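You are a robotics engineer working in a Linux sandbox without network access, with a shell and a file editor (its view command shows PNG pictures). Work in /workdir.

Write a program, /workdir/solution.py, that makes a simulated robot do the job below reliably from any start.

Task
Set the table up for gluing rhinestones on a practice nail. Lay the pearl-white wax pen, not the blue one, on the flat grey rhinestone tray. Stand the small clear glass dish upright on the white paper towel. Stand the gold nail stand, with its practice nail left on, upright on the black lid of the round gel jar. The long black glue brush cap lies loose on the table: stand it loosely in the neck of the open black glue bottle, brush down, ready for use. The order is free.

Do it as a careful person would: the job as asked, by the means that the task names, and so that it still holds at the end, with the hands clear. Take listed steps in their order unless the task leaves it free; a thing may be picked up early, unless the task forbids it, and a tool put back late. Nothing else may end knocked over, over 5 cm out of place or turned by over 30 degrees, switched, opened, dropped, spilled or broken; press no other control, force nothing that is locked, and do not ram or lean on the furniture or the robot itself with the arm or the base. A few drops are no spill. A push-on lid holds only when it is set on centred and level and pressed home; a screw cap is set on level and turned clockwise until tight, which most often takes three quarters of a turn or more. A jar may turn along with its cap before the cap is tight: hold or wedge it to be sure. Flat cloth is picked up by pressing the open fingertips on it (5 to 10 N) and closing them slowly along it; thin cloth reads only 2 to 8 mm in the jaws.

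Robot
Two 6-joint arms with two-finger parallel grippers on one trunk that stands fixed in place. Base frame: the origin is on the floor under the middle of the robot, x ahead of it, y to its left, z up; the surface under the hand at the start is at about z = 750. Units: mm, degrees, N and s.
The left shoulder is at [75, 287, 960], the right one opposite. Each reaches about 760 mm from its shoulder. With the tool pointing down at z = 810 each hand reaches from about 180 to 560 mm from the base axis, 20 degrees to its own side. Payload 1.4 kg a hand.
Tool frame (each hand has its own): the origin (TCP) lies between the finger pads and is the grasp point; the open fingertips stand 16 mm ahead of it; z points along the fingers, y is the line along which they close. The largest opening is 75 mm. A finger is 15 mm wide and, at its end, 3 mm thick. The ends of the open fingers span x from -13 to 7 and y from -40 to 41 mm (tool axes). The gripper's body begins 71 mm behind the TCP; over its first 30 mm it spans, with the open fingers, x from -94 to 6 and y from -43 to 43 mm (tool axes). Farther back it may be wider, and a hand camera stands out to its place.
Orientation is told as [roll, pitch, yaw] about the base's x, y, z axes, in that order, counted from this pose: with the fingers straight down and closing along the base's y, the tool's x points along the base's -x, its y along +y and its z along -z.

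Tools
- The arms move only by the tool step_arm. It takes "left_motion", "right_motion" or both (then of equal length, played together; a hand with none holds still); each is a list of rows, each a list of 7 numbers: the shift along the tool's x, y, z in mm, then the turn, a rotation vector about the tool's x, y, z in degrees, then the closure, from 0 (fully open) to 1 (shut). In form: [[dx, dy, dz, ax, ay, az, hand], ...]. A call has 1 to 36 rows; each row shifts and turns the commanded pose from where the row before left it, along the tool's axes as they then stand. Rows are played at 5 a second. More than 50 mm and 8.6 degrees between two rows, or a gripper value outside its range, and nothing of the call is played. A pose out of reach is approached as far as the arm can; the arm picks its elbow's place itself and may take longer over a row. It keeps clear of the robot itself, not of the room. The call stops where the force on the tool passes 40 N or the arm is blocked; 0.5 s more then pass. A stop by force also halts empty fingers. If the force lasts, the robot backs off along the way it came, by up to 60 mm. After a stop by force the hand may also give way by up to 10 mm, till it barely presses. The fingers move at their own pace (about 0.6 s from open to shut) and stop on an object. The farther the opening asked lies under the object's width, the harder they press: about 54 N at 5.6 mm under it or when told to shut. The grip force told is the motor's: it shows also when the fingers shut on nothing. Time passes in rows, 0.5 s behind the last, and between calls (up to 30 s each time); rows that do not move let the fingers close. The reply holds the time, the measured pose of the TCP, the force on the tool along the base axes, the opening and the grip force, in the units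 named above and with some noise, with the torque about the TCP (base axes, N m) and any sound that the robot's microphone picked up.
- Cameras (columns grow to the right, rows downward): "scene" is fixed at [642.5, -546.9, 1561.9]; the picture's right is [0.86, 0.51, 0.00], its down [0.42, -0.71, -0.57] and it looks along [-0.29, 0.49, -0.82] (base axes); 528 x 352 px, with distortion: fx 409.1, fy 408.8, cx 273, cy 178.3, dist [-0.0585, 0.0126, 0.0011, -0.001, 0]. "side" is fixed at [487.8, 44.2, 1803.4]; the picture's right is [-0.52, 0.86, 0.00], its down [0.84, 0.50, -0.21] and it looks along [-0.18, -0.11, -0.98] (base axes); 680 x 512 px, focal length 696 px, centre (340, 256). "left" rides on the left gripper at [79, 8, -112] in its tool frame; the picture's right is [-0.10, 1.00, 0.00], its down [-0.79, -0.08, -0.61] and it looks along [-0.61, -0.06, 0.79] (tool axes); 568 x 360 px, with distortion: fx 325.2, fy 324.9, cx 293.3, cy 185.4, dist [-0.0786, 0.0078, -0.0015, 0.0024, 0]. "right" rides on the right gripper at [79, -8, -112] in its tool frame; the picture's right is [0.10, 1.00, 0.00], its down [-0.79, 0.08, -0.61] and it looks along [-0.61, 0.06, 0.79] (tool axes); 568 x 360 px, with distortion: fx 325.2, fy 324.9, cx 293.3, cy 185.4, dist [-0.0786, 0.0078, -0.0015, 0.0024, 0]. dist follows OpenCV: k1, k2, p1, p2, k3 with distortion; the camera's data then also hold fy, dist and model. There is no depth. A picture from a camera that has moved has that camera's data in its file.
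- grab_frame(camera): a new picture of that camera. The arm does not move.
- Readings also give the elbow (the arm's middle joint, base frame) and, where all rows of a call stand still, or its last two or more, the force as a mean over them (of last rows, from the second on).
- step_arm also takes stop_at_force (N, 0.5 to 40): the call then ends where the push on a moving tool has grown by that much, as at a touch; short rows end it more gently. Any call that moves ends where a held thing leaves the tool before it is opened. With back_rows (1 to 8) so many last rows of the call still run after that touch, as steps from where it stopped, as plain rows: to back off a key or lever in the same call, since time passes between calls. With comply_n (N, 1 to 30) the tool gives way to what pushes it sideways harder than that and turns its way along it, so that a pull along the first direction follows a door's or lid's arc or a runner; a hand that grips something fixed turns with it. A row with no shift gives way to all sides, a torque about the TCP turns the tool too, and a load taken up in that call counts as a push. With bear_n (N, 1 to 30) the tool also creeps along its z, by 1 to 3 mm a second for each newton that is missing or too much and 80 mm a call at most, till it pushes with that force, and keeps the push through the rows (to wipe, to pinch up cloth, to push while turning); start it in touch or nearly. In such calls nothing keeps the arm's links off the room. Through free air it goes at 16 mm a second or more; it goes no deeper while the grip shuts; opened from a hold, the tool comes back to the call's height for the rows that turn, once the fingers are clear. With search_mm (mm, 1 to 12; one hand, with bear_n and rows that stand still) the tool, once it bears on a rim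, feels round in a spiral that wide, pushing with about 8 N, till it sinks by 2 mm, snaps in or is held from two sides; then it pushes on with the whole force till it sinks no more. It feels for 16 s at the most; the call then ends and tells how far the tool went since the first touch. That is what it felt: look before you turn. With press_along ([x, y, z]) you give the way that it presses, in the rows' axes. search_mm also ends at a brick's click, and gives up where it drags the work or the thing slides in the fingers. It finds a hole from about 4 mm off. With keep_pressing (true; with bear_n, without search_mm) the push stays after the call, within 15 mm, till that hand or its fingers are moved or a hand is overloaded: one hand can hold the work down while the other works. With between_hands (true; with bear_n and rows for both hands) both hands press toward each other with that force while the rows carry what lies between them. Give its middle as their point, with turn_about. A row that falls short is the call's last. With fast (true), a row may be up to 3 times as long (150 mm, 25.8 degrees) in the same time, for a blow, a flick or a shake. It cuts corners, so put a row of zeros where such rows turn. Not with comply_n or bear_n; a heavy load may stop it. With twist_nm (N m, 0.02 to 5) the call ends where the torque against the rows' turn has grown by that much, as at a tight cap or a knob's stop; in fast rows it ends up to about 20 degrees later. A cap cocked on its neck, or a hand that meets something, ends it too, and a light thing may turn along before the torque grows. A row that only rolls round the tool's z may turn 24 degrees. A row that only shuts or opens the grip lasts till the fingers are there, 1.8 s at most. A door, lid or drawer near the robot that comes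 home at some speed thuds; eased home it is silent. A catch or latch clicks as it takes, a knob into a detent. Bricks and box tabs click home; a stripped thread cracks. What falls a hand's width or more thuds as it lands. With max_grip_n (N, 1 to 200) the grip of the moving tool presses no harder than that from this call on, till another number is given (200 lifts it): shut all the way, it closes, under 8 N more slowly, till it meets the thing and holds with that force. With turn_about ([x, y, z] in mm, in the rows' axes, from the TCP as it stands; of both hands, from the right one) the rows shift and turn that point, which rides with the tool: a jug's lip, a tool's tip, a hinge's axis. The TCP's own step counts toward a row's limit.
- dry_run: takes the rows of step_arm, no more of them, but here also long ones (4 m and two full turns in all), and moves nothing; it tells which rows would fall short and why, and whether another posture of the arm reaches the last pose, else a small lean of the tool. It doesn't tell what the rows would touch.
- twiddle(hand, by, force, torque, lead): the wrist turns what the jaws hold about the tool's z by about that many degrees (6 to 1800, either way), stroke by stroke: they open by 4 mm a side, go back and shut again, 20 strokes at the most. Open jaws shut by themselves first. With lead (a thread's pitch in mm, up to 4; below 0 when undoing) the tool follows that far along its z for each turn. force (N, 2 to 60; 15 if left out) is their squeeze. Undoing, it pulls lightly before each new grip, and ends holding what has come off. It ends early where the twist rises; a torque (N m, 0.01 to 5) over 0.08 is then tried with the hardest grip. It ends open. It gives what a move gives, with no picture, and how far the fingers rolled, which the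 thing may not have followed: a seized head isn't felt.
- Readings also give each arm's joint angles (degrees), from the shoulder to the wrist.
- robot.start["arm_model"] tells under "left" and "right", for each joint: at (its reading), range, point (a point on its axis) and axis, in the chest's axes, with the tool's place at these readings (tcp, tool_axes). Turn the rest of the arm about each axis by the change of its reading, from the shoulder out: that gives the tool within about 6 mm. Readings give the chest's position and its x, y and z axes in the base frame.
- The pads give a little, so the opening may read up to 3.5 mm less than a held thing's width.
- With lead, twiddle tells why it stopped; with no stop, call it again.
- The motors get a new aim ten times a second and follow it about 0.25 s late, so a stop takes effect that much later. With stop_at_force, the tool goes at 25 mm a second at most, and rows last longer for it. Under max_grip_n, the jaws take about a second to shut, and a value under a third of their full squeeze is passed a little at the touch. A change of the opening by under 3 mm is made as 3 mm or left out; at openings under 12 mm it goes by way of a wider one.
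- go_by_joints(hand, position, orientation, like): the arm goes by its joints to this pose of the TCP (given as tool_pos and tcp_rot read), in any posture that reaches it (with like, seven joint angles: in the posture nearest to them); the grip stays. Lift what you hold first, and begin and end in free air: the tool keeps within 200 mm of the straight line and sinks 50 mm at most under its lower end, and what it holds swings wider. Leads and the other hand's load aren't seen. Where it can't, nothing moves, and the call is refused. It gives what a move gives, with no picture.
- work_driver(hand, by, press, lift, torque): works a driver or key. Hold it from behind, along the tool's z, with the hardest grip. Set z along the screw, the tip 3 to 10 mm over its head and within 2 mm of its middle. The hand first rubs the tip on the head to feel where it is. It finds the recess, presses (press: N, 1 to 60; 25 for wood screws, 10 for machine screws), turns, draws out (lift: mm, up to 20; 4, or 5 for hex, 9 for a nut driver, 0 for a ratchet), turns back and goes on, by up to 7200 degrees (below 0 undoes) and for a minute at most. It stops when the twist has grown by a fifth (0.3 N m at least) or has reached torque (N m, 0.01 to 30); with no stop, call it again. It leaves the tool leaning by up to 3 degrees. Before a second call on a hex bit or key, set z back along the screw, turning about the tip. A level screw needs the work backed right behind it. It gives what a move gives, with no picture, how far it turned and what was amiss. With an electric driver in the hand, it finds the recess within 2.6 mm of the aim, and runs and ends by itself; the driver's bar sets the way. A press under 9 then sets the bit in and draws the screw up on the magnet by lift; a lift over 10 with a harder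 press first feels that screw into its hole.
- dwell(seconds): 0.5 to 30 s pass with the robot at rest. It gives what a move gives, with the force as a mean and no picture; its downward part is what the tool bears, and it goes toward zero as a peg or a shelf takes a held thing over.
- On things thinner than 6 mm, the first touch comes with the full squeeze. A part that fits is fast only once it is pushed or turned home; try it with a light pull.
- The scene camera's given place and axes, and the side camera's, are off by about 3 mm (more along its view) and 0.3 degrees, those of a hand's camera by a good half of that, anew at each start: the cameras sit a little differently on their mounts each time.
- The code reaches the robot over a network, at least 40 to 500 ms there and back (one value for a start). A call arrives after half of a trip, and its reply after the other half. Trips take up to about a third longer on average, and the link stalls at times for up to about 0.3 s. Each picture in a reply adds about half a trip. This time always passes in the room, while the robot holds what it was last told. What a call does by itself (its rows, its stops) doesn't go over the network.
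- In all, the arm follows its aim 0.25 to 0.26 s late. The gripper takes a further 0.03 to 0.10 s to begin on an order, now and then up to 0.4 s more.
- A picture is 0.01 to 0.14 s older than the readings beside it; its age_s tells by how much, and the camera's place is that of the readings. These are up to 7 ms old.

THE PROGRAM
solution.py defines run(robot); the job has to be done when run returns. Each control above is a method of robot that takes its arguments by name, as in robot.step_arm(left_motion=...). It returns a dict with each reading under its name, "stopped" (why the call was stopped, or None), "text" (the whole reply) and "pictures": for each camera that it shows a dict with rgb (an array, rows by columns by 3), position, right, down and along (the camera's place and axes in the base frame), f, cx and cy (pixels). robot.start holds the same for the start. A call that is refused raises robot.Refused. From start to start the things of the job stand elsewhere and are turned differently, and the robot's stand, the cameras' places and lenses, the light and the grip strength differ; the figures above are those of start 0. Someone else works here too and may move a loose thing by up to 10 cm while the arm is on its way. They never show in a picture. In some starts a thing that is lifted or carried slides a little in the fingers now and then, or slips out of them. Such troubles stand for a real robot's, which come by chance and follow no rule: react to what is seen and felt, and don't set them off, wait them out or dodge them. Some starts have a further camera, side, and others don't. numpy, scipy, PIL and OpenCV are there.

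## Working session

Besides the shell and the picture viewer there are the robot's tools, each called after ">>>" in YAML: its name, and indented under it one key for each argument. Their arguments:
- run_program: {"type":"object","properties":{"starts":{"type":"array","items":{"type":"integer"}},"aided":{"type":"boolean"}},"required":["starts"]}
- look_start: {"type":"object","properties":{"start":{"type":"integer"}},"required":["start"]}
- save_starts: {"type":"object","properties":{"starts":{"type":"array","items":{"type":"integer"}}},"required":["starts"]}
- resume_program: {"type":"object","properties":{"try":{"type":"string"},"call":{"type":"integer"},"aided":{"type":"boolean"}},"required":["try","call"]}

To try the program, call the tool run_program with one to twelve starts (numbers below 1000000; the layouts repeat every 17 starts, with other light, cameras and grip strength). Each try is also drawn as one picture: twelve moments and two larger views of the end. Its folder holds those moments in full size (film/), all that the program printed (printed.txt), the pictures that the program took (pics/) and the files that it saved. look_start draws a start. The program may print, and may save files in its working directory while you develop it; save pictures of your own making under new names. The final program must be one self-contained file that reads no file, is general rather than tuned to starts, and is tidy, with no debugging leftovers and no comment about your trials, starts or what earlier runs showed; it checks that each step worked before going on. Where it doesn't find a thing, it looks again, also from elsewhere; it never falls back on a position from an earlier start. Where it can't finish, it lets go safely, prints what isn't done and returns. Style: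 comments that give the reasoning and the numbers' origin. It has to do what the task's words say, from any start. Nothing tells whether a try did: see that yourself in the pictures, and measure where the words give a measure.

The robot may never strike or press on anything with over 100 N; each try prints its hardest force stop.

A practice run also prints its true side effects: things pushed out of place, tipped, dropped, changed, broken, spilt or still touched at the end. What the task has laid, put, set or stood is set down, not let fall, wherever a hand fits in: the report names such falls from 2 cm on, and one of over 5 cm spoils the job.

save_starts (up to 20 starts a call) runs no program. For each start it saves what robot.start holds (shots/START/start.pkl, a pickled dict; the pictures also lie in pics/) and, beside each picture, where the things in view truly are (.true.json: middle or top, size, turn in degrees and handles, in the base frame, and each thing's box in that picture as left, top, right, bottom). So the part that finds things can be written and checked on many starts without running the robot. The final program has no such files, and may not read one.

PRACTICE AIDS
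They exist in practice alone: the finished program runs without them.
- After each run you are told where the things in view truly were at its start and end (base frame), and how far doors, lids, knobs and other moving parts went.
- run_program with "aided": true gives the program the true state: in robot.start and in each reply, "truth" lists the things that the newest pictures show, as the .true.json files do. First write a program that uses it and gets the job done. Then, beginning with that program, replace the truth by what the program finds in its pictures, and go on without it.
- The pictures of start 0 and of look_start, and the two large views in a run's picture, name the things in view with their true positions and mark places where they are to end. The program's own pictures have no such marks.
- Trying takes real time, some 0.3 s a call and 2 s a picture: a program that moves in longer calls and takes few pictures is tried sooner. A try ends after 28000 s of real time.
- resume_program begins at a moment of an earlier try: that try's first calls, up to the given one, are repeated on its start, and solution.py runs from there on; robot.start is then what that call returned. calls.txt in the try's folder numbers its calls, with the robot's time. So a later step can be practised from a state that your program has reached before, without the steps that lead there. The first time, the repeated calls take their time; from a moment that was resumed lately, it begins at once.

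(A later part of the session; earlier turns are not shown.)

```bash
cd /workdir && cat src/d_job.py src/e_run.py
```

```text
# ---------------------------------------------------------------------------------------------
# The job.
# ---------------------------------------------------------------------------------------------

# Viewpoints for the left hand (x, y, z, heading, tilt, roll); the right hand's are their mirror
# images. They overlap widely and differ in every angle, which is what shows the arm's errors.
PARKED = (250, 330, 950, 10, 0, 0)
SURVEY = [PARKED, (235, 130, 940, 0, 0, 0), (340, 70, 920, -25, 3, 8), (440, 120, 915, -5, 14, 0),
          (420, 200, 900, -85, 5, -10), (370, 330, 930, -35, 0, 0), (450, 300, 920, 20, 10, -8),
          (370, 220, 920, 65, 0, 5), (330, 420, 920, 45, 5, 0)]

# What each thing is to rest on, and how high its origin then lies over the table.
PLACES = {"pen": ("tray", 13.0), "dish": ("towel", 1.5), "stand": ("jar", 45.0), "cap": ("bottle", 59.0)}

# How each is gripped: its width, the opening to come at it with, the height of the fingertips over
# its underside and their place along it. Only the dish is tall enough to be held without touching
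# the table; the stand is held by its foot, since the nail would come off. The cap is held far up
# its handle, which leaves the table clear for the fingers when it is turned.
GRIPS = {"pen": (10, 30, 0, 0), "dish": (42, 66, 10, 0), "stand": (32, 52, 0, 0), "cap": (18, 36, 0, 18)}
SQUEEZE = 20.0      # N: ample for things of a few grams, and it makes the jaws close slowly
HOVER = 26.0        # a load arrives this far over its place, in case it has slid down in the fingers

# Points on the cap's axis: the tip of the brush, and the lower edge of the collar that fits over the neck.
BRUSH, COLLAR = np.array([-47.5, 0, 0]), np.array([-7.2, 0, 0])
NECK, SEAT = 56.2, 11.5     # heights of the bottle's rim, and of the brush's tip once the cap is home


def pinch(point, heading, tilt):
    """The tool pose with the middle of the finger pads over point and the fingertips level with it."""
    rot = attitude(heading, tilt)
    lowest = (FINGER[0] @ rot[2]).min()
    return pose(point - np.r_[(rot @ [1.5, 0, 14])[:2], lowest], rot)


# The cap's pose in the tool when it is picked up with the fingers slanting 30 degrees toward the
# brush. A quarter turn then stands it up with the hand still above it, clear of the table.
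SLANTED = np.linalg.inv(pinch(np.array([6, 0, -8.5]), 0, -30))


def upright(hold, heading, tip):
    """The tool pose that holds the cap upright with the tip of its brush there."""
    rot = attitude(heading, 60)
    across = np.cross(rot @ hold[:3, 0], UP)
    rot = turn(unit(across) * np.degrees(np.arctan2(np.linalg.norm(across), rot[2] @ hold[:3, 0]))) @ rot
    return pose(tip - rot @ apply(hold, BRUSH), rot)


def crowding(clearance):
    """The cost of coming this near to something: none with ample room, and steep under 10 mm."""
    return 40 / (clearance + 0.5) - 40 / (Room.AMPLE + 0.5)


class Job:
    def __init__(self, robot):
        self.robot = robot
        self.arms = [Arm(robot, side) for side in ("left", "right")]
        self.arms[1].other, self.arms[0].other = self.arms
        self.things = {thing.name: thing for thing in make_things()}
        self.table, self.edge, self.clutter = None, None, np.zeros((0, 3))
        self.undone = list(PLACES)

    # ----- looking -----

    @staticmethod
    def viewpoint(arm, stance):
        x, y, z, heading, tilt, roll = np.multiply(stance, [1, arm.outward, 1, arm.outward, 1, arm.outward])
        return pose([x, y, z], attitude(heading, tilt, roll))

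    def survey(self):
        """Calibrate both arms against the table's grain and picture all of the work area."""
        self.table = TableMap({arm.side: arm.chain for arm in self.arms})
        for arm in self.arms:
            # A short first step keeps the two pictures alike however far the wrist is off.
            self.table.add(arm.view())
            arm.move(nudged(arm.here, np.array([-20, 45 * arm.outward, -35, 0, 0, 0])), rest=4)
            self.table.add(arm.view())
            arm.move(self.viewpoint(arm, PARKED))
        for arm in self.arms:
            for stance in SURVEY:
                arm.move(self.viewpoint(arm, stance), rest=4)
                self.table.add(arm.view())
            arm.move(self.viewpoint(arm, PARKED))
        self.table.finish()
        self.take_stock(self.table.views)

    def look_around(self, count):
        """Picture the work area anew, each time from somewhat other places, and high enough for the standing cap."""
        offset, views = np.r_[20 * level(100 * count) + 20 * UP, 10 * (-1) ** count, 0, 0], []
        for arm in self.arms:
            for stance in SURVEY:
                arm.move(self.viewpoint(arm, stance + offset))
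                views.append(self.look(arm))
            arm.move(self.viewpoint(arm, PARKED))
        self.take_stock(views)

    def take_stock(self, views):
        """Find the things, what else stands about, and which steps are still to do."""
        self.undone, taken = [], []
        for name in reversed(PLACES):       # the bottle first, as it could be taken for the cap or the jar's lid
            thing, support = self.things[name], self.things[PLACES[name][0]]
            brought = thing.seen and support.pose is not None and np.linalg.norm((thing.place - support.place)[:2]) < 20
            support.find(views, taken)
            taken += [support.place] if support.seen else []
            if not (brought and support.seen and self.in_place(thing, views)):
                self.undone.insert(0, name)
                thing.find(views, taken)
        self.edge = self.edge or near_edge(views)
        self.clutter = clutter(views, [thing for thing in self.things.values() if thing.seen], self.edge)
        note("stock", self.undone, {n: t.place.round().tolist() for n, t in self.things.items() if t.seen})

    def in_place(self, thing, views):
        """Whether the views show the thing the right way up on the middle of its support."""
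        onto, height = PLACES[thing.name]
        support = self.things[onto]
        rot = turn([0, -90, 0] if thing.name == "cap" else [0, 0, bearing(thing.pose[:3, 0])])
        expected = pose(support.place + height * UP, rot)
        if thing.name in ("pen", "stand"):
            found, quality = thing.fit(views, expected)
            there = quality > 0.25          # they give about 0.6, their bare supports under 0.1
        else:                               # glass on white, black on black: only their outlines show
            views, freedom = thing.best_views(views, expected), np.diag([3, 3, 0.5, 1, 1, 0])[:5]
            if thing.name == "cap":         # its brush is hidden, and it may lean on the rim
                views = [view.without(support.pose, support.shape) for view in views]
                freedom = np.diag([2, 2, 2, 5, 5, 0])[:5]
            nudge, quality = thing.align([(view, expected) for view in views], freedom)
            found, there = nudged(expected, nudge), quality > 0.09      # 0.2 or more, against under 0
        note("in place", thing.name, gap(found, expected), quality)
        thing.pose = found if there else thing.pose
        return there

    def look(self, arm):
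        """A new picture, located on the table; the arm's true pose follows from it."""
        arm.play([], 2)
        view = arm.view()
        if self.table.locate(view):
            arm.drift = gap(view.tool, arm.chain.true(view.q))
        view.pose = arm.here @ arm.mount
        snap(view)
        return view

    @staticmethod
    def confirm(view, thing):
        """Refine a thing's pose in a close picture, and make sure that it is still there."""
        if not thing.confirm([view], thing.pose):
            raise Setback(f"the {thing.name} is no longer where it was")

    # ----- moving -----

    def room(self, *left_out, extra=np.zeros((0, 3))):
        things = [thing for thing in self.things.values() if thing.pose is not None and thing not in left_out]
        return Room(np.concatenate([self.clutter, extra] + [apply(thing.pose, thing.skin) for thing in things]))

    def go(self, arm, goal):
        """Go to goal over what lies between. A load stays as low as it can, so that a slip is harmless."""
        room, tips = self.room(arm.load, arm.other.load, extra=apply(arm.other.here, arm.other.hand)), arm.fingers(arm.width)
        if arm.load:        # it may slide down in the fingers on the way
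            load = apply(arm.hold, arm.load.skin)
            tips = np.r_[tips, load, load - 12 * arm.here[2, :3]]
        margin, step = (10, 10) if arm.load else (22, 25)
        way = [arm.here] + arm.way(arm.here, goal, 15)
        # At either end the hand may be nearer than the margin to something that it stands beside.
        ends = [room.clearance(m, tips) - 1 for m in (way[0], way[-1])]
        heights = []
        for m in way:
            near = [np.linalg.norm(gap(m, end) * [1, 1, 0, 3, 3, 3]) for end in (way[0], way[-1])]
            needed = min(margin, *(max(end, 2) + 0.3 * distance for end, distance in zip(ends, near)))
            m = raised(m, max(0, TABLE + 8 - apply(m, tips)[:, 2].min()))
            while room.clearance(m, tips) < needed:
                m = raised(m, 6)
            heights.append(m[2, 3])
        heights = np.maximum.reduce([np.r_[heights[1:], 0], heights, np.r_[0, heights[:-1]]])
        heights = np.minimum(np.maximum.accumulate(heights), np.maximum.accumulate(heights[::-1])[::-1])
        way = [raised(m, height - m[2, 3]) for m, height in zip(way, heights)]
        arm.move(way[0], step=step, rest=1)
        arm.move(*way[1:], step=step, rest=1)
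        arm.move(goal, step=step)

    def park(self, arm):
        self.go(arm, self.viewpoint(arm, PARKED))
        arm.grip(Arm.WIDEST)

    # ----- picking up and setting down -----

    @staticmethod
    def ranked(arm, room, tips, options, ceiling, back=75, spare=0.5):
        """Of (cost, tool pose, ...) options, those in reach, cheapest first, twist and crowding counted in."""
        queue = []
        for index, (cost, tool, *_) in enumerate(options):
            twist = abs(wrap(angles_of(tool[:3, :3])[0] - bearing(tool[:3, 3] - arm.chain.points[0])))
            if twist < 112:
                heapq.heappush(queue, (cost + (twist / 90) ** 2, False, index))
        while queue and queue[0][0] < ceiling:      # the slow checks are made only when an option is next
            cost, weighed, index = heapq.heappop(queue)
            tool = options[index][1]
            if not weighed:
                clearance = min(room.clearance(m, tips) for m in (tool, backed(tool, min(back, 30))))
                heapq.heappush(queue, (cost + crowding(clearance), True, index))
            # With the elbow nearly straight, the joints' friction makes fine motions erratic.
            elif arm.reaches(tool, spare, 55) and all(arm.reaches(m, spare) for m in (raised(tool, 45), backed(tool, back))):
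                yield cost, *options[index][1:]

    def plan(self, thing, goals, support):
        """The arm, the grasp and the best of the (cost, pose) goals for carrying a thing level."""
        _, opening, lift, along = GRIPS[thing.name]
        # A long thing may also be taken off its best place, where something else is in the way there.
        points = [(abs(off) / 6, apply(thing.pose, [along + off, 0, lift - thing.rest]))
                  for off in ((0, -12, 12, 24) if thing.period else (0,))]
        headings = bearing(thing.pose[:3, 0]) + np.arange(0, 360, 180 if thing.period else 15)
        rooms, plans = (self.room(thing), self.room(thing, support)), []
        for arm in self.arms:
            for tilt in (0, 8, 16, 24, 32, -12):
                fingers = arm.fingers(opening)
                grasps = [(cost + abs(tilt) / 12, pinch(point, heading, tilt)) for cost, point in points for heading in headings]
                for cost, grasp in islice(self.ranked(arm, rooms[0], fingers, grasps, 15), 1):
                    places = [(cost + extra, goal @ np.linalg.inv(thing.pose) @ grasp, goal) for extra, goal in goals]
                    plans += [(total, arm, grasp, goal)
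                              for total, _, goal in islice(self.ranked(arm, rooms[1], fingers, places, 50), 1)]
        if not plans:
            raise Setback(f"no hand can take the {thing.name} to its place")
        cost, *plan = min(plans, key=lambda plan: plan[0])
        note("plan", thing.name, cost, plan[0].side, angles_of(plan[1][:3, :3]), angles_of(plan[2][:3, :3]))
        return plan

    def pick(self, arm, thing, grasp):
        """Come down on a thing, looking at it twice on the way, and grip it."""
        width, opening, lift, _ = GRIPS[thing.name]
        grasp = np.linalg.inv(thing.pose) @ grasp
        arm.grip(opening)
        self.go(arm, backed(thing.pose @ grasp, 75))
        self.confirm(self.look(arm), thing)
        arm.move(backed(thing.pose @ grasp, 28), step=10)
        self.confirm(self.look(arm), thing)
        arm.move(raised(thing.pose @ grasp, 9), step=6)
        height = arm.land(thing.pose @ grasp, depth=1 if lift else 6)
        note("landed", height, gap(arm.here, thing.pose @ grasp))
        if height > 6.5:
            raise Setback(f"the fingers came down on something beside the {thing.name}")
        arm.grip(opening)
        self.confirm(self.look(arm), thing)
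        arm.grip(0, max_grip_n=SQUEEZE)
        arm.play([], 4)
        note("width", arm.width)
        if not width - 5 < arm.width < width + 3:
            raise Setback(f"the jaws read {arm.width:.0f} mm on the {thing.name}")
        arm.load, arm.hold = thing, np.linalg.inv(arm.here) @ thing.pose
        arm.hold[1, 3] = 0      # the jaws have centred it

    def let_go(self, arm, distance=75):
        """Open the jaws, at first only a little so that nothing is flicked, and draw back."""
        thing, arm.load = arm.load, None
        arm.grip(min(arm.width + 4, Arm.WIDEST))
        if thing:
            thing.pose = arm.here @ arm.hold
        arm.grip(min(arm.width + 20, Arm.WIDEST))
        arm.move(backed(arm.here, distance), step=7)

    def carry(self, thing, goals, support=None):
        """Take a thing to the best of some (cost, pose) goals, on a support or on the table."""
        arm, grasp, goal = self.plan(thing, goals, support)
        self.pick(arm, thing, grasp)
        self.go(arm, raised(goal @ np.linalg.inv(arm.hold), HOVER))
        view = self.look(arm)
        if support:
            before = support.place
            self.confirm(view.without(arm.here @ arm.hold, [thing.points], 4), support)
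            goal = pose(goal[:3, 3] + support.place - before, goal[:3, :3])
        height = arm.land(goal @ np.linalg.inv(arm.hold), arm.hold[:3, 3], 7)
        note("set down", height, gap(arm.here @ arm.hold, goal))
        if support and height <= -7:
            raise Setback(f"the {thing.name} didn't come to rest on the {support.name}")
        self.let_go(arm)
        thing.pose = pose(np.r_[thing.place[:2], goal[2, 3]], goal[:3, :3])
        return arm

    def transfer(self, thing, support):
        """Put a thing on the middle of its support; a long one is best laid along the support."""
        goals = [((wrap(yaw, 180) / 20) ** 2 if thing.period else 0,
                  support.pose @ pose(PLACES[thing.name][1] * UP, turn([0, 0, yaw]))) for yaw in range(0, 360, 15)]
        return self.carry(thing, goals, support)

    # ----- the brush cap -----

    def seat(self, arm):
        """The cost and the heading of the best way for the arm to stand the cap in the bottle."""
        cap, bottle = self.things["cap"], self.things["bottle"]
        seats = []
        for heading in range(-120, 121, 15):
            tool = upright(SLANTED, heading, bottle.place + SEAT * UP)
            elbow = arm.chain.solve(tool, arm.guess(tool))[0][2]    # tightly folded, it moves erratically
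            seats.append((max(0, elbow - 132) / 6, tool, heading))
        for cost, _, heading in self.ranked(arm, self.room(cap, bottle), arm.fingers(GRIPS["cap"][1]), seats, 12, 45):
            return cost, heading
        return np.inf, None

    def slanted(self, lyings, spare=0.5):
        """The best few (cost, arm, pose) of the (cost, pose) ways for the cap to lie, for a slanted grasp."""
        cap, found = self.things["cap"], []
        for arm in self.arms:
            tips = np.r_[arm.fingers(GRIPS["cap"][1]), apply(SLANTED, cap.skin)]
            base = self.seat(arm)[0]
            grasps = [(base + cost, m @ np.linalg.inv(SLANTED), m) for cost, m in lyings]
            ranked = self.ranked(arm, self.room(cap), tips, grasps, 20, spare=spare)
            found += [(cost, arm, m) for cost, _, m in islice(ranked, 6)]
        return sorted(found, key=lambda option: option[0])

    def lyings(self):
        """Ways for the cap to lie on free spots of the table; the less it is moved, the cheaper."""
        cap, room = self.things["cap"], self.room(self.things["cap"])
        spots = [spot for spot in box(np.arange(self.edge + 55, 520, 25), range(-250, 251, 25), [cap.place[2]])
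                 if room.distance(spot[None]) > 25]

        def handy(spot, yaw):       # the wrist's limit, fitted to the kinematics: the farther out, the more across
            offsets = [(spot - arm.chain.points[0])[:2] for arm in self.arms]
            return any(np.linalg.norm(d) < min(270 + wrap(yaw - bearing(d)) ** 2 / 42, 470) for d in offsets)

        return [(np.linalg.norm(spot - cap.place) / 100 + abs(wrap(yaw - bearing(cap.pose[:3, 0]))) / 120,
                 cap.resting(*spot[:2], yaw)) for spot in spots for yaw in range(-140, 141, 10) if handy(spot, yaw)]

    def lookout(self, arm, hands, heading):
        """A pose near that heading from which the arm's camera sees the bottle's neck past the other hand."""
        cap, bottle = self.things["cap"], self.things["bottle"]
        neck = bottle.place + NECK * UP
        sight, options = self.room(cap, bottle, extra=hands[-1]), []
        for turned in range(-45, 46, 15):
            for tilt in (20, 30, 40):
                for distance in (230, 250, 275, 300):
                    rot = attitude(heading + turned, tilt)
                    eye = neck - distance * rot @ unit(np.array([-0.48, 0, 0.88]))
                    if sight.distance(np.linspace(neck, eye, 40)) > 6:
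                        options.append((distance / 60 + (turned / 25) ** 2, pose(eye - rot @ arm.mount[:3, 3], rot)))
        room = self.room(cap, extra=np.concatenate(hands))
        for cost, tool in self.ranked(arm, room, arm.fingers(Arm.WIDEST), options, 14, 0):
            note("lookout", heading, cost, angles_of(tool[:3, :3]), np.linalg.norm((tool @ arm.mount)[:3, 3] - neck), room.clearance(tool, arm.fingers(75)))
            return tool
        raise Setback("the other hand can't get a view of the bottle's neck")

    def check_hold(self, arm):
        """Find where the cap now sits between the fingers, in the hand's own picture, and return that."""
        cap, bottle = self.things["cap"], self.things["bottle"]
        view, at, side = arm.view(), arm.here @ arm.hold, arm.here[:3, 1]
        freedom = np.c_[[0.7 * side, 1.5 * np.cross(side, UP), 5 * UP], np.zeros((3, 3))]
        nudge, quality = cap.align([(view.without(bottle.pose, bottle.shape), at)], freedom)
        note("hold", nudge, quality)
        if quality < 0.15:
            raise Setback("the cap doesn't show between the fingers as it should")
        arm.hold = np.linalg.inv(arm.here) @ nudged(at, nudge)
        snap(view)
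        return view

    def spot_bottle(self, view):
        """The bottle's pose as it shows in a view; it may lean, since the cap can tip it."""
        bottle = self.things["bottle"]
        ray = unit(bottle.place + NECK * UP - view.eye)
        across = unit(np.cross(ray, UP))
        shifts = np.c_[[2.5 * across, 2 * np.cross(across, ray), 3 * ray], np.zeros((3, 3))]
        nudge, quality = bottle.align([(view, bottle.pose)], np.r_[shifts, [np.r_[0, 0, 0, 2 * np.cross(UP, across)]]])
        note("  bottle", nudge, quality)
        if quality < 0.1:
            raise Setback("the bottle doesn't show where it stood")
        return nudged(bottle.pose, nudge)

    def gauge(self, arm):
        """Measure the held cap against the bottle, from the side by the other hand and from the front."""
        cap, bottle = self.things["cap"], self.things["bottle"]
        views = [arm.other.view().without(arm.here, finger_pieces(arm.width) + [RAIL], 2), self.check_hold(arm)]
        snap(views[0])
        at, side = arm.here @ arm.hold, arm.here[:3, 1]
        spotted = [self.spot_bottle(view.without(at, cap.shape[:4], 2)) for view in views]
        # The other hand stands still, so its camera tells where the bottle has been pushed to.
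        ray = spotted[0][:3, 3] - views[0].eye
        bottle.pose = bottle.resting(*(views[0].eye + ray * (TABLE - views[0].eye[2]) / ray[2])[:2], 0)
        neck, sightings = bottle.place + NECK * UP, []
        for view, seen in zip(views, spotted):
            # A camera's own error shifts the neck and the cap alike, so the neck tells what it is.
            ray, shift = unit(neck - view.eye), apply(seen, NECK * UP) - neck
            sightings.append((view.without(seen, bottle.shape, 2), nudged(at, np.r_[shift - ray * (ray @ shift), 0, 0, 0])))
        freedom = np.r_[2.5 * np.eye(6)[:3], [np.r_[0, 0, 0, 2 * side], np.r_[0, 0, 0, 0.5 * np.cross(side, UP)]]]
        nudge, quality = cap.align(sightings, freedom)
        if quality < 0.2:
            raise Setback("the cap doesn't show over the bottle")
        note("gauge", nudge, quality, "bottle", bottle.place)
        # Close to the neck the collar is black on black, and the readings tell its height better.
        nudge[2] *= apply(at, COLLAR)[2] > neck[2] + 5
        arm.drift[:3] += nudge[:3]
        arm.hold = np.linalg.inv(arm.here) @ nudged(at, nudge)

    def at_depth(self, arm, heading, point, depth):
        """The goal that has a point of the cap's axis so deep in the neck, and that point of the tool."""
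        tip = self.things["bottle"].place + (NECK - depth + BRUSH[0] - point[0]) * UP
        return upright(arm.hold, heading, tip), apply(arm.hold, point)

    def pass_rim(self, arm, heading, point, play):
        """Bring a point of the cap's axis down past the rim of the neck. Tells whether that worked.

        Each small motion scatters by more than the play, and the bottle tips rather than guiding
        the cap in. So the cap hovers and is measured after every motion, and it goes down only
        from where it happens to be right.
        """
        for _ in range(90):
            self.gauge(arm)
            goal, pivot = self.at_depth(arm, heading, point, 0)
            miss = arm.miss(goal, pivot)
            note("   rim", miss)
            if np.linalg.norm(miss[:2]) > play or miss[2] < -4.5:
                arm.shift(np.r_[miss[:2], miss[2] + 2.5 * play, miss[3:]] * Arm.GAIN, pivot)
            elif arm.land(raised(goal, -3), pivot, 0) < 1:
                return True
            else:
                arm.shift(arm.miss(raised(goal, 2.5), pivot) * [0.6, 0.6, 1, 0, 0, 0], pivot)
        return False

    def insert(self, arm, heading):
        """Feed the brush through the neck and bring the cap's collar down over it."""
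        if not self.pass_rim(arm, heading, BRUSH, 0.9):
            raise Setback("the brush doesn't go into the neck")
        for depth in (-24, -11):
            arm.land(*self.at_depth(arm, heading, COLLAR, depth), 0)
            self.gauge(arm)
        # A collar that stays on the rim still leaves the cap standing in the neck, if at a slant.
        seated = self.pass_rim(arm, heading, COLLAR, 0.5)
        note("seated", seated)
        if not seated:
            arm.land(*self.at_depth(arm, heading, COLLAR, 3), 0)

    def stand_cap(self, cap, bottle):
        """Stand the cap in the bottle, while the other hand watches. Returns that other arm."""
        if not self.slanted([(0, cap.pose)]):
            # The wrist can only stand it up from certain directions, so it is first laid in one of them.
            arm = self.carry(cap, [(cost, lying) for cost, _, lying in self.slanted(self.lyings(), 4)])
            self.confirm(self.look(arm), cap)
            self.park(arm)
        options = self.slanted([(0, cap.pose)])
        if not options:
            raise Setback("the cap doesn't lie so that a hand can stand it up")
        arm = options[0][1]
        heading = self.seat(arm)[1]
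        note("holder", arm.side, heading)
        hands = [apply(upright(SLANTED, heading, bottle.place + height * UP), arm.hand) for height in (SEAT, 35, NECK + 8)]
        lookout = self.lookout(arm.other, hands, heading + 110 * arm.outward)
        self.pick(arm, cap, cap.pose @ np.linalg.inv(SLANTED))
        self.go(arm, upright(arm.hold, heading, bottle.place + (NECK + 16) * UP - 45 * level(heading)))
        self.check_hold(arm)
        self.go(arm.other, lookout)
        self.confirm(self.look(arm.other), bottle)
        arm.move(upright(arm.hold, heading, bottle.place + (NECK + 14) * UP), step=8)
        arm.move(upright(arm.hold, heading, bottle.place + (NECK + 7) * UP), step=4)
        try:
            self.insert(arm, heading)
        except Setback:
            if not arm.empty:       # draw the brush straight out, or it would drag the bottle along
                arm.move(raised(arm.here, TABLE + NECK + 15 - apply(arm.here @ arm.hold, BRUSH)[2]), step=4)
            raise
        self.let_go(arm, 45)
        self.park(arm)
        return arm.other

    # ----- the whole -----

    def do(self, name):
        """Do one step, and see that it worked."""
        thing, support = self.things[name], self.things[PLACES[name][0]]
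        for needed in (thing, support):
            if not needed.seen:
                raise Setback(f"the {needed.name} is nowhere to be seen")
        arm = (self.stand_cap if name == "cap" else self.transfer)(thing, support)
        if not self.in_place(thing, [self.look(arm)]):
            raise Setback(f"the {name} doesn't show on the {support.name}")
        self.undone.remove(name)
        self.park(arm)

    def free_hands(self):
        """After a setback: put a load back where it was taken, or else down where it is, and park."""
        for arm in sorted(self.arms, key=lambda arm: arm.load is not None):
            if arm.load and not arm.empty:
                with suppress(Setback):
                    self.go(arm, raised(arm.load.pose @ np.linalg.inv(arm.hold), HOVER))
                with suppress(Setback):
                    arm.land(raised(arm.here, arm.load.place[2] - (arm.here @ arm.hold)[2, 3]), arm.hold[:3, 3])
            with suppress(Setback):
                if arm.opening < Arm.WIDEST:
                    self.let_go(arm)
            with suppress(Setback):
                self.park(arm)


def run(robot):
    """Do the steps in turn; after a setback, and at the end, look over the whole table again."""
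    job, setbacks = Job(robot), dict.fromkeys(PLACES, 0)
    for attempt in range(12):
        name = None
        try:
            if job.edge is None:
                job.survey()
            else:
                job.look_around(attempt)
            if not job.undone:
                print("Done: the pen, the dish, the stand and the cap are seen in their places.")
                return
            # A step that keeps failing is put last, so that the others get their turn.
            for name in sorted(job.undone, key=lambda step: setbacks[step] // 2):
                job.do(name)
        except Setback as setback:
            print(f"Setback: {setback}.")
            setbacks[name] = setbacks.get(name, 0) + 1
            job.free_hands()
    for name in job.undone:
        print(f"Not done: the {name} is not in place on the {PLACES[name][0]}.")
```

```bash
cd /workdir && cat dev/harness.py dev/e9.py dev/e10.py dev/off.py dev/snaps.py dev/load.py; ls runs/018 runs/018/*
```

```text
# ===== development harness =====
import pickle, time, traceback
np.set_printoptions(precision=1, suppress=True, linewidth=190, sign=' ', floatmode='fixed')
LOG = []; SNAPS = []; NOTES = []
def note(*a):
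    NOTES.append(f"[{len(LOG)}|{len(SNAPS)}] " + ' '.join(f"{x:.2f}" if isinstance(x, float) else str(x) for x in a))
def snap(view, **more):
    job = KEEP.get('job')
    SNAPS.append(dict({k: (v.copy() if k == 'clear' else v) for k, v in vars(view).items() if k != 'cache'}, call=len(LOG), truth=dict(KEEP['robot'].truth),
                      poses={n: t.pose for n, t in job.things.items()}, arms={a.side: (a.here, a.width, a.load and a.load.name, None if a.hold is None else a.hold.copy()) for a in job.arms}, **more))
KEEP = {}
class Proxy:
    def __init__(s, robot): s._r = robot; s.start = robot.start; s.Refused = robot.Refused; s.truth = {}; s.note(robot.start)
    def note(s, r):
        for t in r.get('truth') or []: s.truth[t['name']] = t
    def __getattr__(s, name):
        def call(**kw):
            r = getattr(s._r, name)(**kw); LOG.append((name, kw, {k: v for k, v in r.items() if k != 'pictures'})); s.note(r)
            if r.get('stopped'): note('STOPPED', r['stopped'])
            return r
        return call
_Job = Job
class Job(_Job):
    def __init__(s, robot): KEEP['job'] = s; _Job.__init__(s, robot)
_run = globals().get('run')
def run(robot):
    robot = KEEP['robot'] = Proxy(robot); t = time.time(); keep = {}
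    try: experiment(robot, keep)
    except Exception: traceback.print_exc(file=__import__('sys').stdout)
    finally:
        print('real', round(time.time() - t), 'cpu', round(time.process_time()), 'calls', len(LOG))
        open('notes.txt', 'w').write('\n'.join(NOTES) + '\n')
        job = KEEP['job']
        survey = [{k: v for k, v in vars(w).items() if k != 'cache'} for w in job.table.views] if job.table else []
        pickle.dump(dict(start=robot.start, log=LOG, truth=robot.truth, snaps=SNAPS, survey=survey, clutter=job.clutter,
                         errors={a.side: a.chain.error for a in job.arms}, **keep), open('log.pkl', 'wb'))
def experiment(robot, keep):
    _run(robot)
import os, re
def experiment(robot, keep):
    num = re.search(r'start(\d+)', os.getcwd())
    seed = int(num.group(1)) if num else int(abs(robot.start['left_tool_pos'][0] * 1000 + robot.start['left_ft_force'][0] * 77 + robot.start['pictures']['left']['rgb'].sum()))
    rng = np.random.default_rng(seed)
    kinds = ['thing', 'support', 'slip']
    faults = {n: kinds[(seed + i) % 3] for i, n in enumerate(PLACES)}
    capslip = ['lying', 'upright', 'neck'][seed // 3 % 3]
    print('seed', seed, faults, capslip)
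    armed = {}
    do, go, passrim = Job.do, Job.go, Job.pass_rim
    def drop(arm):
        note('INJECT drop', arm.load.name, (arm.here @ arm.hold)[:3, 3])
        c = 1 - min(arm.width + 14, 75) / 75
        robot.step_arm(**{arm.side + '_motion': [[0, 0, 0, 0, 0, 0, c]] * 6})
    def new_do(s, name):
        kind = faults.pop(name, None)
        if kind == 'slip': armed[name] = capslip if name == 'cap' else 'lying'
        elif kind:
            t = s.things[name if kind == 'thing' else PLACES[name][0]]; room = s.room(t)
            for _ in range(300):
                m = nudged(t.pose, np.r_[rng.uniform(40, 90) * level(rng.uniform(0, 360)), 0, 0, rng.uniform(-20, 20)]); p = apply(m, t.skin)
                if room.distance(p) > 15 and p[:, 0].min() > s.edge + 20: break
            note('INJECT belief', t.name, t.place, m[:3, 3]); t.pose = m
        return do(s, name)
    def new_go(s, arm, goal):
        if arm.load and arm.load.name in armed:
            up = abs((goal @ arm.hold)[2, 0]) > 0.9
            if armed[arm.load.name] == ('upright' if up else 'lying'):
                armed.pop(arm.load.name); move = arm.move; f = rng.uniform(0.2, 0.8)
                def m2(*goals, **kw):
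                    if len(goals) > 1:
                        k = max(1, int(len(goals) * f)); del arm.move; move(*goals[:k], **kw); drop(arm); goals = goals[k:] or goals[-1:]
                    return move(*goals, **kw)
                arm.move = m2
        return go(s, arm, goal)
    def new_rim(s, arm, heading, point, play):
        if point is COLLAR and armed.get('cap') == 'neck': armed.pop('cap'); drop(arm)
        return passrim(s, arm, heading, point, play)
    Job.do, Job.go, Job.pass_rim = new_do, new_go, new_rim
    _run(robot)
# offline job from a stored survey
exec(open('/workdir/dev/load.py').read())
for f in sorted(glob.glob('src/d_*.py')): exec(compile(open(f).read(),f,'exec'))
POS=pickle.load(open('dev/poses.pkl','rb'))
def note(*a): print('   ',*[f"{x:.2f}" if isinstance(x,float) else x for x in a])
def snap(*a,**k): pass
class Fake:
    def __init__(s,start): s.start=start
def offline(run):
    D=pickle.load(open(run+'/log.pkl','rb')); job=Job(Fake(D['start']))
    for a in job.arms: a.chain.error=D['errors'][a.side]
    for n,t in job.things.items(): t.pose=POS[run][n][0]
    f=run+'/clutter.npy'
    V=[toview(d) for d in D['survey']]; job.edge=near_edge(V)
    if not os.path.exists(f): np.save(f,clutter(V,job.things.values(),job.edge))
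    job.clutter=np.load(f)
    return job
def replay(run,snap=-1):
    D=pickle.load(open(f'runs/{run}/log.pkl','rb')); job=Job(Fake(D['start']))
    for a in job.arms: a.chain.error=D['errors'][a.side]
    for n,t in job.things.items(): t.pose=D['snaps'][snap]['poses'][n]
    job.clutter=D['clutter']; job.edge=near_edge([toview(d) for d in D['survey']]); return job,D
def nearest(t,views,at,n=4): return sorted(views,key=lambda v:np.linalg.norm(v.eye-at[:3,3])/(t.shown(v,at)+0.01)**2)[:n]
# usage: snaps.py run cols scale i j k ... : pictures with model overlays
exec(open('/workdir/dev/load.py').read())
TH={t.name:t for t in make_things()}
def draw(d,models=True):
    v=toview(d); im=bgr(v.rgb)
    if models:
        P=dict(d['poses'])
        for side,(here,w,load,hold) in d['arms'].items():
            if load: P[load]=here@hold
        for n,t in TH.items():
            if P[n] is None or ((P[n][:3,3]-v.eye)@v.pose[:3,2])<20: continue
            for col in t.colours:
                m=stencil(t.pieces,lambda p:v.project(apply(P[n],p)),im.shape[:2],col)
                cv2.drawContours(im,cv2.findContours(m,cv2.RETR_LIST,cv2.CHAIN_APPROX_NONE)[0],-1,(0,255,0),1)
    return im
if __name__=='__main__':
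    ims=[]
    for run in sys.argv[1].split(','):
        D=pickle.load(open(f'runs/{run}/log.pkl','rb'))
        for i in sys.argv[4:]:
            if int(i)<len(D['snaps']):
                im=draw(D['snaps'][int(i)],not os.environ.get('RAW')); cv2.putText(im,f"{run[-3:]} {i}",(4,14),0,0.5,(0,255,255)); ims.append(im)
    mont(ims,int(sys.argv[2]),'v/a.png',float(sys.argv[3]))
import sys,pickle,glob,time,os
os.chdir('/workdir')
for f in sorted(glob.glob('src/[a-c]_*.py')): exec(compile(open(f).read(),f,'exec'))
sys.path.insert(0,'dev')
from mont import mont
np.set_printoptions(precision=2,suppress=True,linewidth=190,sign=' ',floatmode='fixed')
def toview(d):
    v=View.__new__(View); v.__dict__.update(d); v.cache={}; return v
def load(run):
    D=pickle.load(open(run+'/log.pkl','rb'))
    return [toview(d) for d in D['survey']],[(n,toview(d)) for n,d in D['close']],D['truth']
RUNS=sorted(glob.glob('runs/00[78]_start*'),key=lambda r:int(r.split('start')[1]))
def bgr(x): return np.ascontiguousarray(np.clip(x,0,255).astype('u1')[...,::-1])
NAMES=dict(pen='pearl wax pen',tray='rhinestone tray',dish='dappen dish',towel='paper towel',stand='gold nail stand',jar='gel jar lid',cap='glue brush cap',bottle='nail glue bottle')
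def overlay(v,t,at,size=130,zoom=2.5):
    c=v.project(at[:3,3]+[0,0,t.points[:,2].mean()]); lo=c-size/2
    im=cv2.warpAffine(v.rgb,np.array([[zoom,0,-lo[0]*zoom],[0,zoom,-lo[1]*zoom]]),(int(size*zoom),)*2,flags=cv2.INTER_CUBIC)[...,::-1].copy()
    for col in t.colours:
        m=stencil(t.pieces,lambda p:(v.project(apply(at,p))-lo)*zoom,im.shape[:2],col)
        cv2.drawContours(im,cv2.findContours(m,cv2.RETR_LIST,cv2.CHAIN_APPROX_NONE)[0],-1,(0,255,0),1)
    return imls: cannot access 'runs/018': No such file or directory
ls: cannot access 'runs/018/*': No such file or directory
```

```bash
cd /workdir && ls -d runs/018* && for s in 59 61; do echo == $s; cat runs/018_start$s/printed.txt; done; grep -v '   land\|candidate' runs/018_start61/notes.txt | cut -c1-170 | head -120
```

```text
runs/018_start56
runs/018_start57
runs/018_start58
runs/018_start59
runs/018_start60
runs/018_start61
runs/018_start62
== 59
seed 59 {'pen': 'slip', 'dish': 'thing', 'stand': 'support', 'cap': 'slip'} upright
Setback: the pen has slipped out of the fingers.
Setback: the dish is no longer where it was.
Setback: the dish is no longer where it was.
Setback: the jar is no longer where it was.
Setback: the cap has slipped out of the fingers.
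Setback: the dish is no longer where it was.
Setback: the dish is no longer where it was.
Setback: the dish is no longer where it was.
Setback: the dish is no longer where it was.
Setback: the dish is no longer where it was.
Setback: the dish doesn't show on the towel.
Done: the pen, the dish, the stand and the cap are seen in their places.
real 2812 cpu 318 calls 1383
== 61
seed 61 {'pen': 'support', 'dish': 'slip', 'stand': 'thing', 'cap': 'support'} neck
Setback: the tray is no longer where it was.
Setback: the dish has slipped out of the fingers.
Setback: the stand is no longer where it was.
Setback: the dish is nowhere to be seen.
Setback: the fingers came down on something beside the cap.
Setback: the dish is nowhere to be seen.
Setback: the dish is nowhere to be seen.
Setback: the dish is nowhere to be seen.
Setback: the dish is nowhere to be seen.
Setback: the dish is nowhere to be seen.
Setback: the dish is no longer where it was.
Setback: the dish is no longer where it was.
Not done: the dish is not in place on the towel.
real 2645 cpu 287 calls 1310
[46|0] stock ['pen', 'dish', 'stand', 'cap'] {'pen': [342.0, -88.0, 755.0], 'tray': [377.0, 110.0, 750.0], 'dish': [343.0, 398.0, 750.0], 'towel': [516.0, 160.0, 750.0], 
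[46|0] INJECT belief tray [ 377.1  109.6  750.0] [ 385.1   51.4  750.0]
[46|0] plan pen 0.98 left [-11.7   8.0  -0.0] [169.5  -0.0 180.0]
[53|1] confirm pen [-0.2 -0.3  0.0  0.0  0.0  0.2] 0.75
[56|2] confirm pen [-0.3 -0.1  0.0  0.0  0.0 -0.0] 0.78
[63|2] landed -2.21 [-0.4  0.1 -2.2  0.1 -0.0 -0.1]
[67|3] confirm pen [-2.4  0.2  0.0  0.0  0.0 -0.2] 0.80
[70|3] width 8.80
[75|4] confirm tray [16.7 10.9  0.0  0.0  0.0 -9.5] 0.19
[162|22] confirm bottle [ 0.1 -0.1  0.0  0.0  0.0  0.0] 0.79
[162|22] confirm cap [ 0.1  0.1  0.0  0.0  0.0  0.3] 0.64
[162|22] confirm jar [-0.1 -0.1  0.0  0.0  0.0  0.0] 0.63
[162|22] confirm stand [ 0.3 -0.2  0.0  0.0  0.0  0.0] 0.66
[162|22] confirm towel [ 0.1  0.2  0.0  0.0  0.0 -0.0] 0.81
[162|22] confirm dish [-0.0  0.1  0.0  0.0  0.0  0.0] 0.68
[162|22] confirm tray [-0.3 30.9  0.0  0.0  0.0 -0.1] 0.25
[162|22] confirm pen [ 1.3  0.9  0.0  0.0  0.0  0.1] 0.56
[162|22] stock ['pen', 'dish', 'stand', 'cap'] {'pen': [342.0, -87.0, 755.0], 'tray': [377.0, 110.0, 750.0], 'dish': [343.0, 398.0, 750.0], 'towel': [517.0, 160.0, 750.0]
[162|22] plan pen 0.91 left [-11.7   8.0   0.0] [162.6  -0.0 180.0]
[169|23] confirm pen [ 0.6 -0.6  0.0  0.0  0.0 -0.0] 0.74
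[172|24] confirm pen [ 0.1 -0.2  0.0  0.0  0.0 -0.1] 0.77
[179|24] landed -1.87 [-0.9  0.9 -1.9  0.4  0.3 -0.1]
[183|25] confirm pen [-1.6  0.1  0.0  0.0  0.0 -0.1] 0.79
[186|25] width 8.80
[191|26] confirm tray [ 0.7 -0.1  0.0  0.0  0.0 -0.1] 0.67
[204|26] set down -1.00 [ 0.5 -1.0 -1.0 -0.2 -0.2 -0.0]
[211|27] in place pen [ 0.7 -1.0  0.0  0.0  0.0  0.2] 0.69
[216|27] plan dish 1.85 left [  0.0  16.0   0.0] [ 169.1   -0.0 -180.0]
[223|28] confirm dish [-0.0 -0.1  0.0  0.0  0.0  0.0] 0.60
[226|29] confirm dish [ 0.3 -0.0  0.0  0.0  0.0  0.0] 0.64
[232|29] landed -3.45 [-0.2 -0.2 -3.5  0.0  0.0  0.0]
[236|30] confirm dish [-0.0  0.1  0.0  0.0  0.0  0.0] 0.66
[239|30] width 40.40
[241|30] INJECT drop dish [ 445.3  254.4  779.8]
[314|48] confirm bottle [ 0.0  0.0  0.0  0.0  0.0  0.0] 0.74
[314|48] confirm cap [ 0.2 -0.1  0.0  0.0  0.0 -0.2] 0.58
[314|48] confirm jar [ 0.1  0.4  0.0  0.0  0.0  0.0] 0.69
[314|48] confirm stand [-0.1  0.4  0.0  0.0  0.0  0.0] 0.73
[314|48] confirm towel [-0.1  0.0  0.0  0.0  0.0 -0.1] 0.79
[314|48] in place dish [-1.8 -1.2  0.0  0.1 -0.1 -0.0] -0.09
[314|48] confirm dish [-0.5 -0.0  0.0  0.0  0.0  0.0] 0.00
[314|48] confirm tray [ 0.3 -0.0  0.0  0.0  0.0  0.1] 0.66
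[314|48] in place pen [ 2.4 -1.4  0.0  0.0  0.0 -0.0] 0.65
[314|48] stock ['dish', 'stand', 'cap'] {'pen': [380.0, 108.0, 763.0], 'tray': [378.0, 109.0, 750.0], 'dish': [443.0, 249.0, 750.0], 'towel': [516.0, 160.0, 750.0], 'stan
[314|48] plan dish 1.48 left [ 0.0 -0.0  0.0] [-116.0   -0.0 -180.0]
[321|49] confirm dish [-0.6 -0.6  0.0  0.0  0.0  0.0] 0.46
[324|50] confirm dish [ 0.0 -0.2  0.0  0.0  0.0  0.0] 0.47
[329|50] landed -1.53 [-1.5  0.2 -1.5  0.1  0.5  0.1]
[333|51] confirm dish [ 0.3 -0.1  0.0  0.0  0.0  0.0] 0.52
[336|51] width 41.20
[342|52] confirm towel [-0.2 -0.1  0.0  0.0  0.0 -0.2] 0.83
[357|52] set down -1.28 [ 1.9 -1.1 -1.3 -0.4 -0.4 -0.0]
[364|53] in place dish [ 2.2 -3.1 -0.2  0.4  0.4 -0.0] 0.16
[369|53] INJECT belief stand [ 451.8 -319.0  750.0] [ 513.5 -320.0  750.0]
[369|53] plan stand 3.31 right [ 4.9 32.0 -0.0] [180.0  -0.0 180.0]
[376|54] confirm stand [ 1.6  0.1  0.0  0.0  0.0  0.0] 0.01
[447|72] confirm bottle [ 0.1  0.1  0.0  0.0  0.0  0.0] 0.78
[447|72] confirm cap [-0.3  0.0  0.0  0.0  0.0  0.1] 0.65
[447|72] confirm jar [ 0.2 -0.4  0.0  0.0  0.0  0.0] 0.66
[447|72] confirm stand [ 1.4  1.5  0.0  0.0  0.0  0.0] 0.00
[447|72] confirm towel [ 0.3  0.1  0.0  0.0  0.0  0.2] 0.77
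[447|72] in place dish [ 2.0 -3.1  0.1  0.2  0.2 -0.0] 0.03
[447|72] confirm dish [-1.2  0.4  0.0  0.0  0.0  0.0] 0.07
[447|72] confirm tray [-0.4 -0.1  0.0  0.0  0.0  0.0] 0.60
[447|72] in place pen [ 1.8 -1.0  0.0  0.0  0.0  0.0] 0.56
[447|72] stock ['dish', 'stand', 'cap'] {'pen': [379.0, 108.0, 763.0], 'tray': [377.0, 109.0, 750.0], 'towel': [517.0, 160.0, 750.0], 'stand': [451.0, -319.0, 750.0], 'ja
[513|90] confirm bottle [ 0.0  0.0  0.0  0.0  0.0  0.0] 0.78
[513|90] confirm cap [ 0.0 -0.1  0.0  0.0  0.0 -1.0] 0.48
[513|90] confirm jar [ 0.0  0.2  0.0  0.0  0.0  0.0] 0.69
[513|90] confirm stand [ 0.6 -0.0  0.0  0.0  0.0  0.0] 0.64
[513|90] confirm towel [-0.1 -0.3  0.0  0.0  0.0  0.1] 0.76
[513|90] confirm tray [-0.1  0.2  0.0  0.0  0.0 -0.2] 0.63
[513|90] in place pen [ 2.1 -1.4  0.0  0.0  0.0 -0.0] 0.66
[513|90] stock ['dish', 'stand', 'cap'] {'pen': [379.0, 108.0, 763.0], 'tray': [377.0, 109.0, 750.0], 'towel': [516.0, 160.0, 750.0], 'stand': [452.0, -319.0, 750.0], 'ja
[513|90] plan stand 2.17 right [  0.0  16.0   0.0] [165.0  -0.0 180.0]
[520|91] confirm stand [-0.9  0.2  0.0  0.0  0.0  0.0] 0.82
[523|92] confirm stand [-0.4  0.1  0.0  0.0  0.0  0.0] 0.89
[530|92] landed -1.73 [ 0.6  0.3 -1.7 -0.0  0.3 -0.1]
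[534|93] confirm stand [-0.4 -0.1  0.0  0.0  0.0  0.0] 0.86
[537|93] width 30.40
[542|94] confirm jar [ 0.9  0.2  0.0  0.0  0.0  0.0] 0.75
[556|94] set down -0.03 [-0.8  0.0 -0.0 -0.1  0.0 -0.0]
[563|95] in place stand [-0.3 -1.8  0.0  0.0  0.0  0.0] 0.69
[568|95] INJECT belief bottle [ 478.0 -101.3  750.0] [509.0 -19.6 750.0]
[568|95] plan cap 3.29 left [-1.4 16.0 -0.0] [140.0  -0.0 180.0]
[575|96] confirm cap [ 0.1  0.3  0.0  0.0  0.0  1.1] 0.74
[578|97] confirm cap [ 0.2 -0.1  0.0  0.0  0.0  0.3] 0.74
[586|97] landed -1.84 [ 0.7  0.1 -1.8 -0.1 -0.2  0.1]
[590|98] confirm cap [ 0.1  0.0  0.0  0.0  0.0 -0.1] 0.76
[593|98] width 17.10
[613|99] set down -0.74 [ 0.8 -0.8 -0.7 -0.3 -0.3 -0.0]
[620|100] confirm cap [-2.2 -0.3  0.0  0.0  0.0 -1.1] 0.79
[625|100] holder right 30
[625|100] lookout -80 4.59 [-80.0  40.0  -0.0] 250.00 28.13
[632|101] confirm cap [-0.2  0.3  0.0  0.0  0.0 -0.0] 0.74
[635|102] confirm cap [ 0.0  0.0  0.0  0.0  0.0 -0.1] 0.78
[639|102] landed 27.47 [-0.1  2.4 27.5  1.5 -1.9  0.6]
[710|120] confirm bottle [ 6.9  2.7  0.0  0.0  0.0  0.0] 0.00
[710|120] confirm cap [-0.1 -0.4  0.0  0.0  0.0 -1.1] 0.53
[710|120] confirm jar [-1.1 -0.5  0.0  0.0  0.0  0.0] 0.41
[710|120] in place stand [ 1.8 -2.9  0.0  0.0  0.0  0.0] 0.74
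[710|120] confirm towel [-0.0  0.2  0.0  0.0  0.0  0.1] 0.76
[710|120] confirm tray [ 0.3 -0.2  0.0  0.0  0.0  0.2] 0.62
[710|120] in place pen [ 2.5 -1.6  0.0  0.0  0.0  0.2] 0.65
[710|120] stock ['dish', 'cap'] {'pen': [380.0, 108.0, 763.0], 'tray': [378.0, 109.0, 750.0], 'towel': [516.0, 160.0, 750.0], 'stand': [498.0, -187.0, 795.0], 'jar': [497
[710|120] plan cap 2.34 left [-42.3   8.0   0.0] [ 150.0   -0.0 -180.0]
[717|121] confirm cap [ 0.2  0.1  0.0  0.0  0.0  1.0] 0.77
[720|122] confirm cap [ 0.0  0.1  0.0  0.0  0.0  0.1] 0.81
[727|122] landed -1.84 [-0.7  1.0 -1.8  0.2  0.4  0.0]
[731|123] confirm cap [ 0.2 -0.1  0.0  0.0  0.0  0.4] 0.77
[734|123] width 17.10
[753|124] set down -0.20 [-0.8  0.4 -0.2  0.3  0.2 -0.0]
[760|125] confirm cap [-1.6 -1.1  0.0  0.0  0.0 -1.5] 0.75
[765|125] holder right 0
[765|125] lookout -110 5.41 [-95.0  40.0   0.0] 275.00 30.00
[772|126] confirm cap [-0.2  0.1  0.0  0.0  0.0 -0.1] 0.71
[775|127] confirm cap [ 0.0 -0.0  0.0  0.0  0.0 -0.0] 0.78
[783|127] landed -0.75 [-1.5 -1.1 -0.7 -0.3  0.7 -0.0]
[787|128] confirm cap [ 0.3  0.0  0.0  0.0  0.0  0.2] 0.76
[790|128] width 17.70
```

```bash
cd /workdir && python dev/snaps.py 018_start59 3 0.9 46 181 200 219 238 && RAW=1 python dev/snaps.py 018_start59 2 1.3 46 181 && cp v/a.png v/b.png && python dev/snaps.py 018_start59 3 0.9 46 181 200 219 238
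```

```text
(no output)
```

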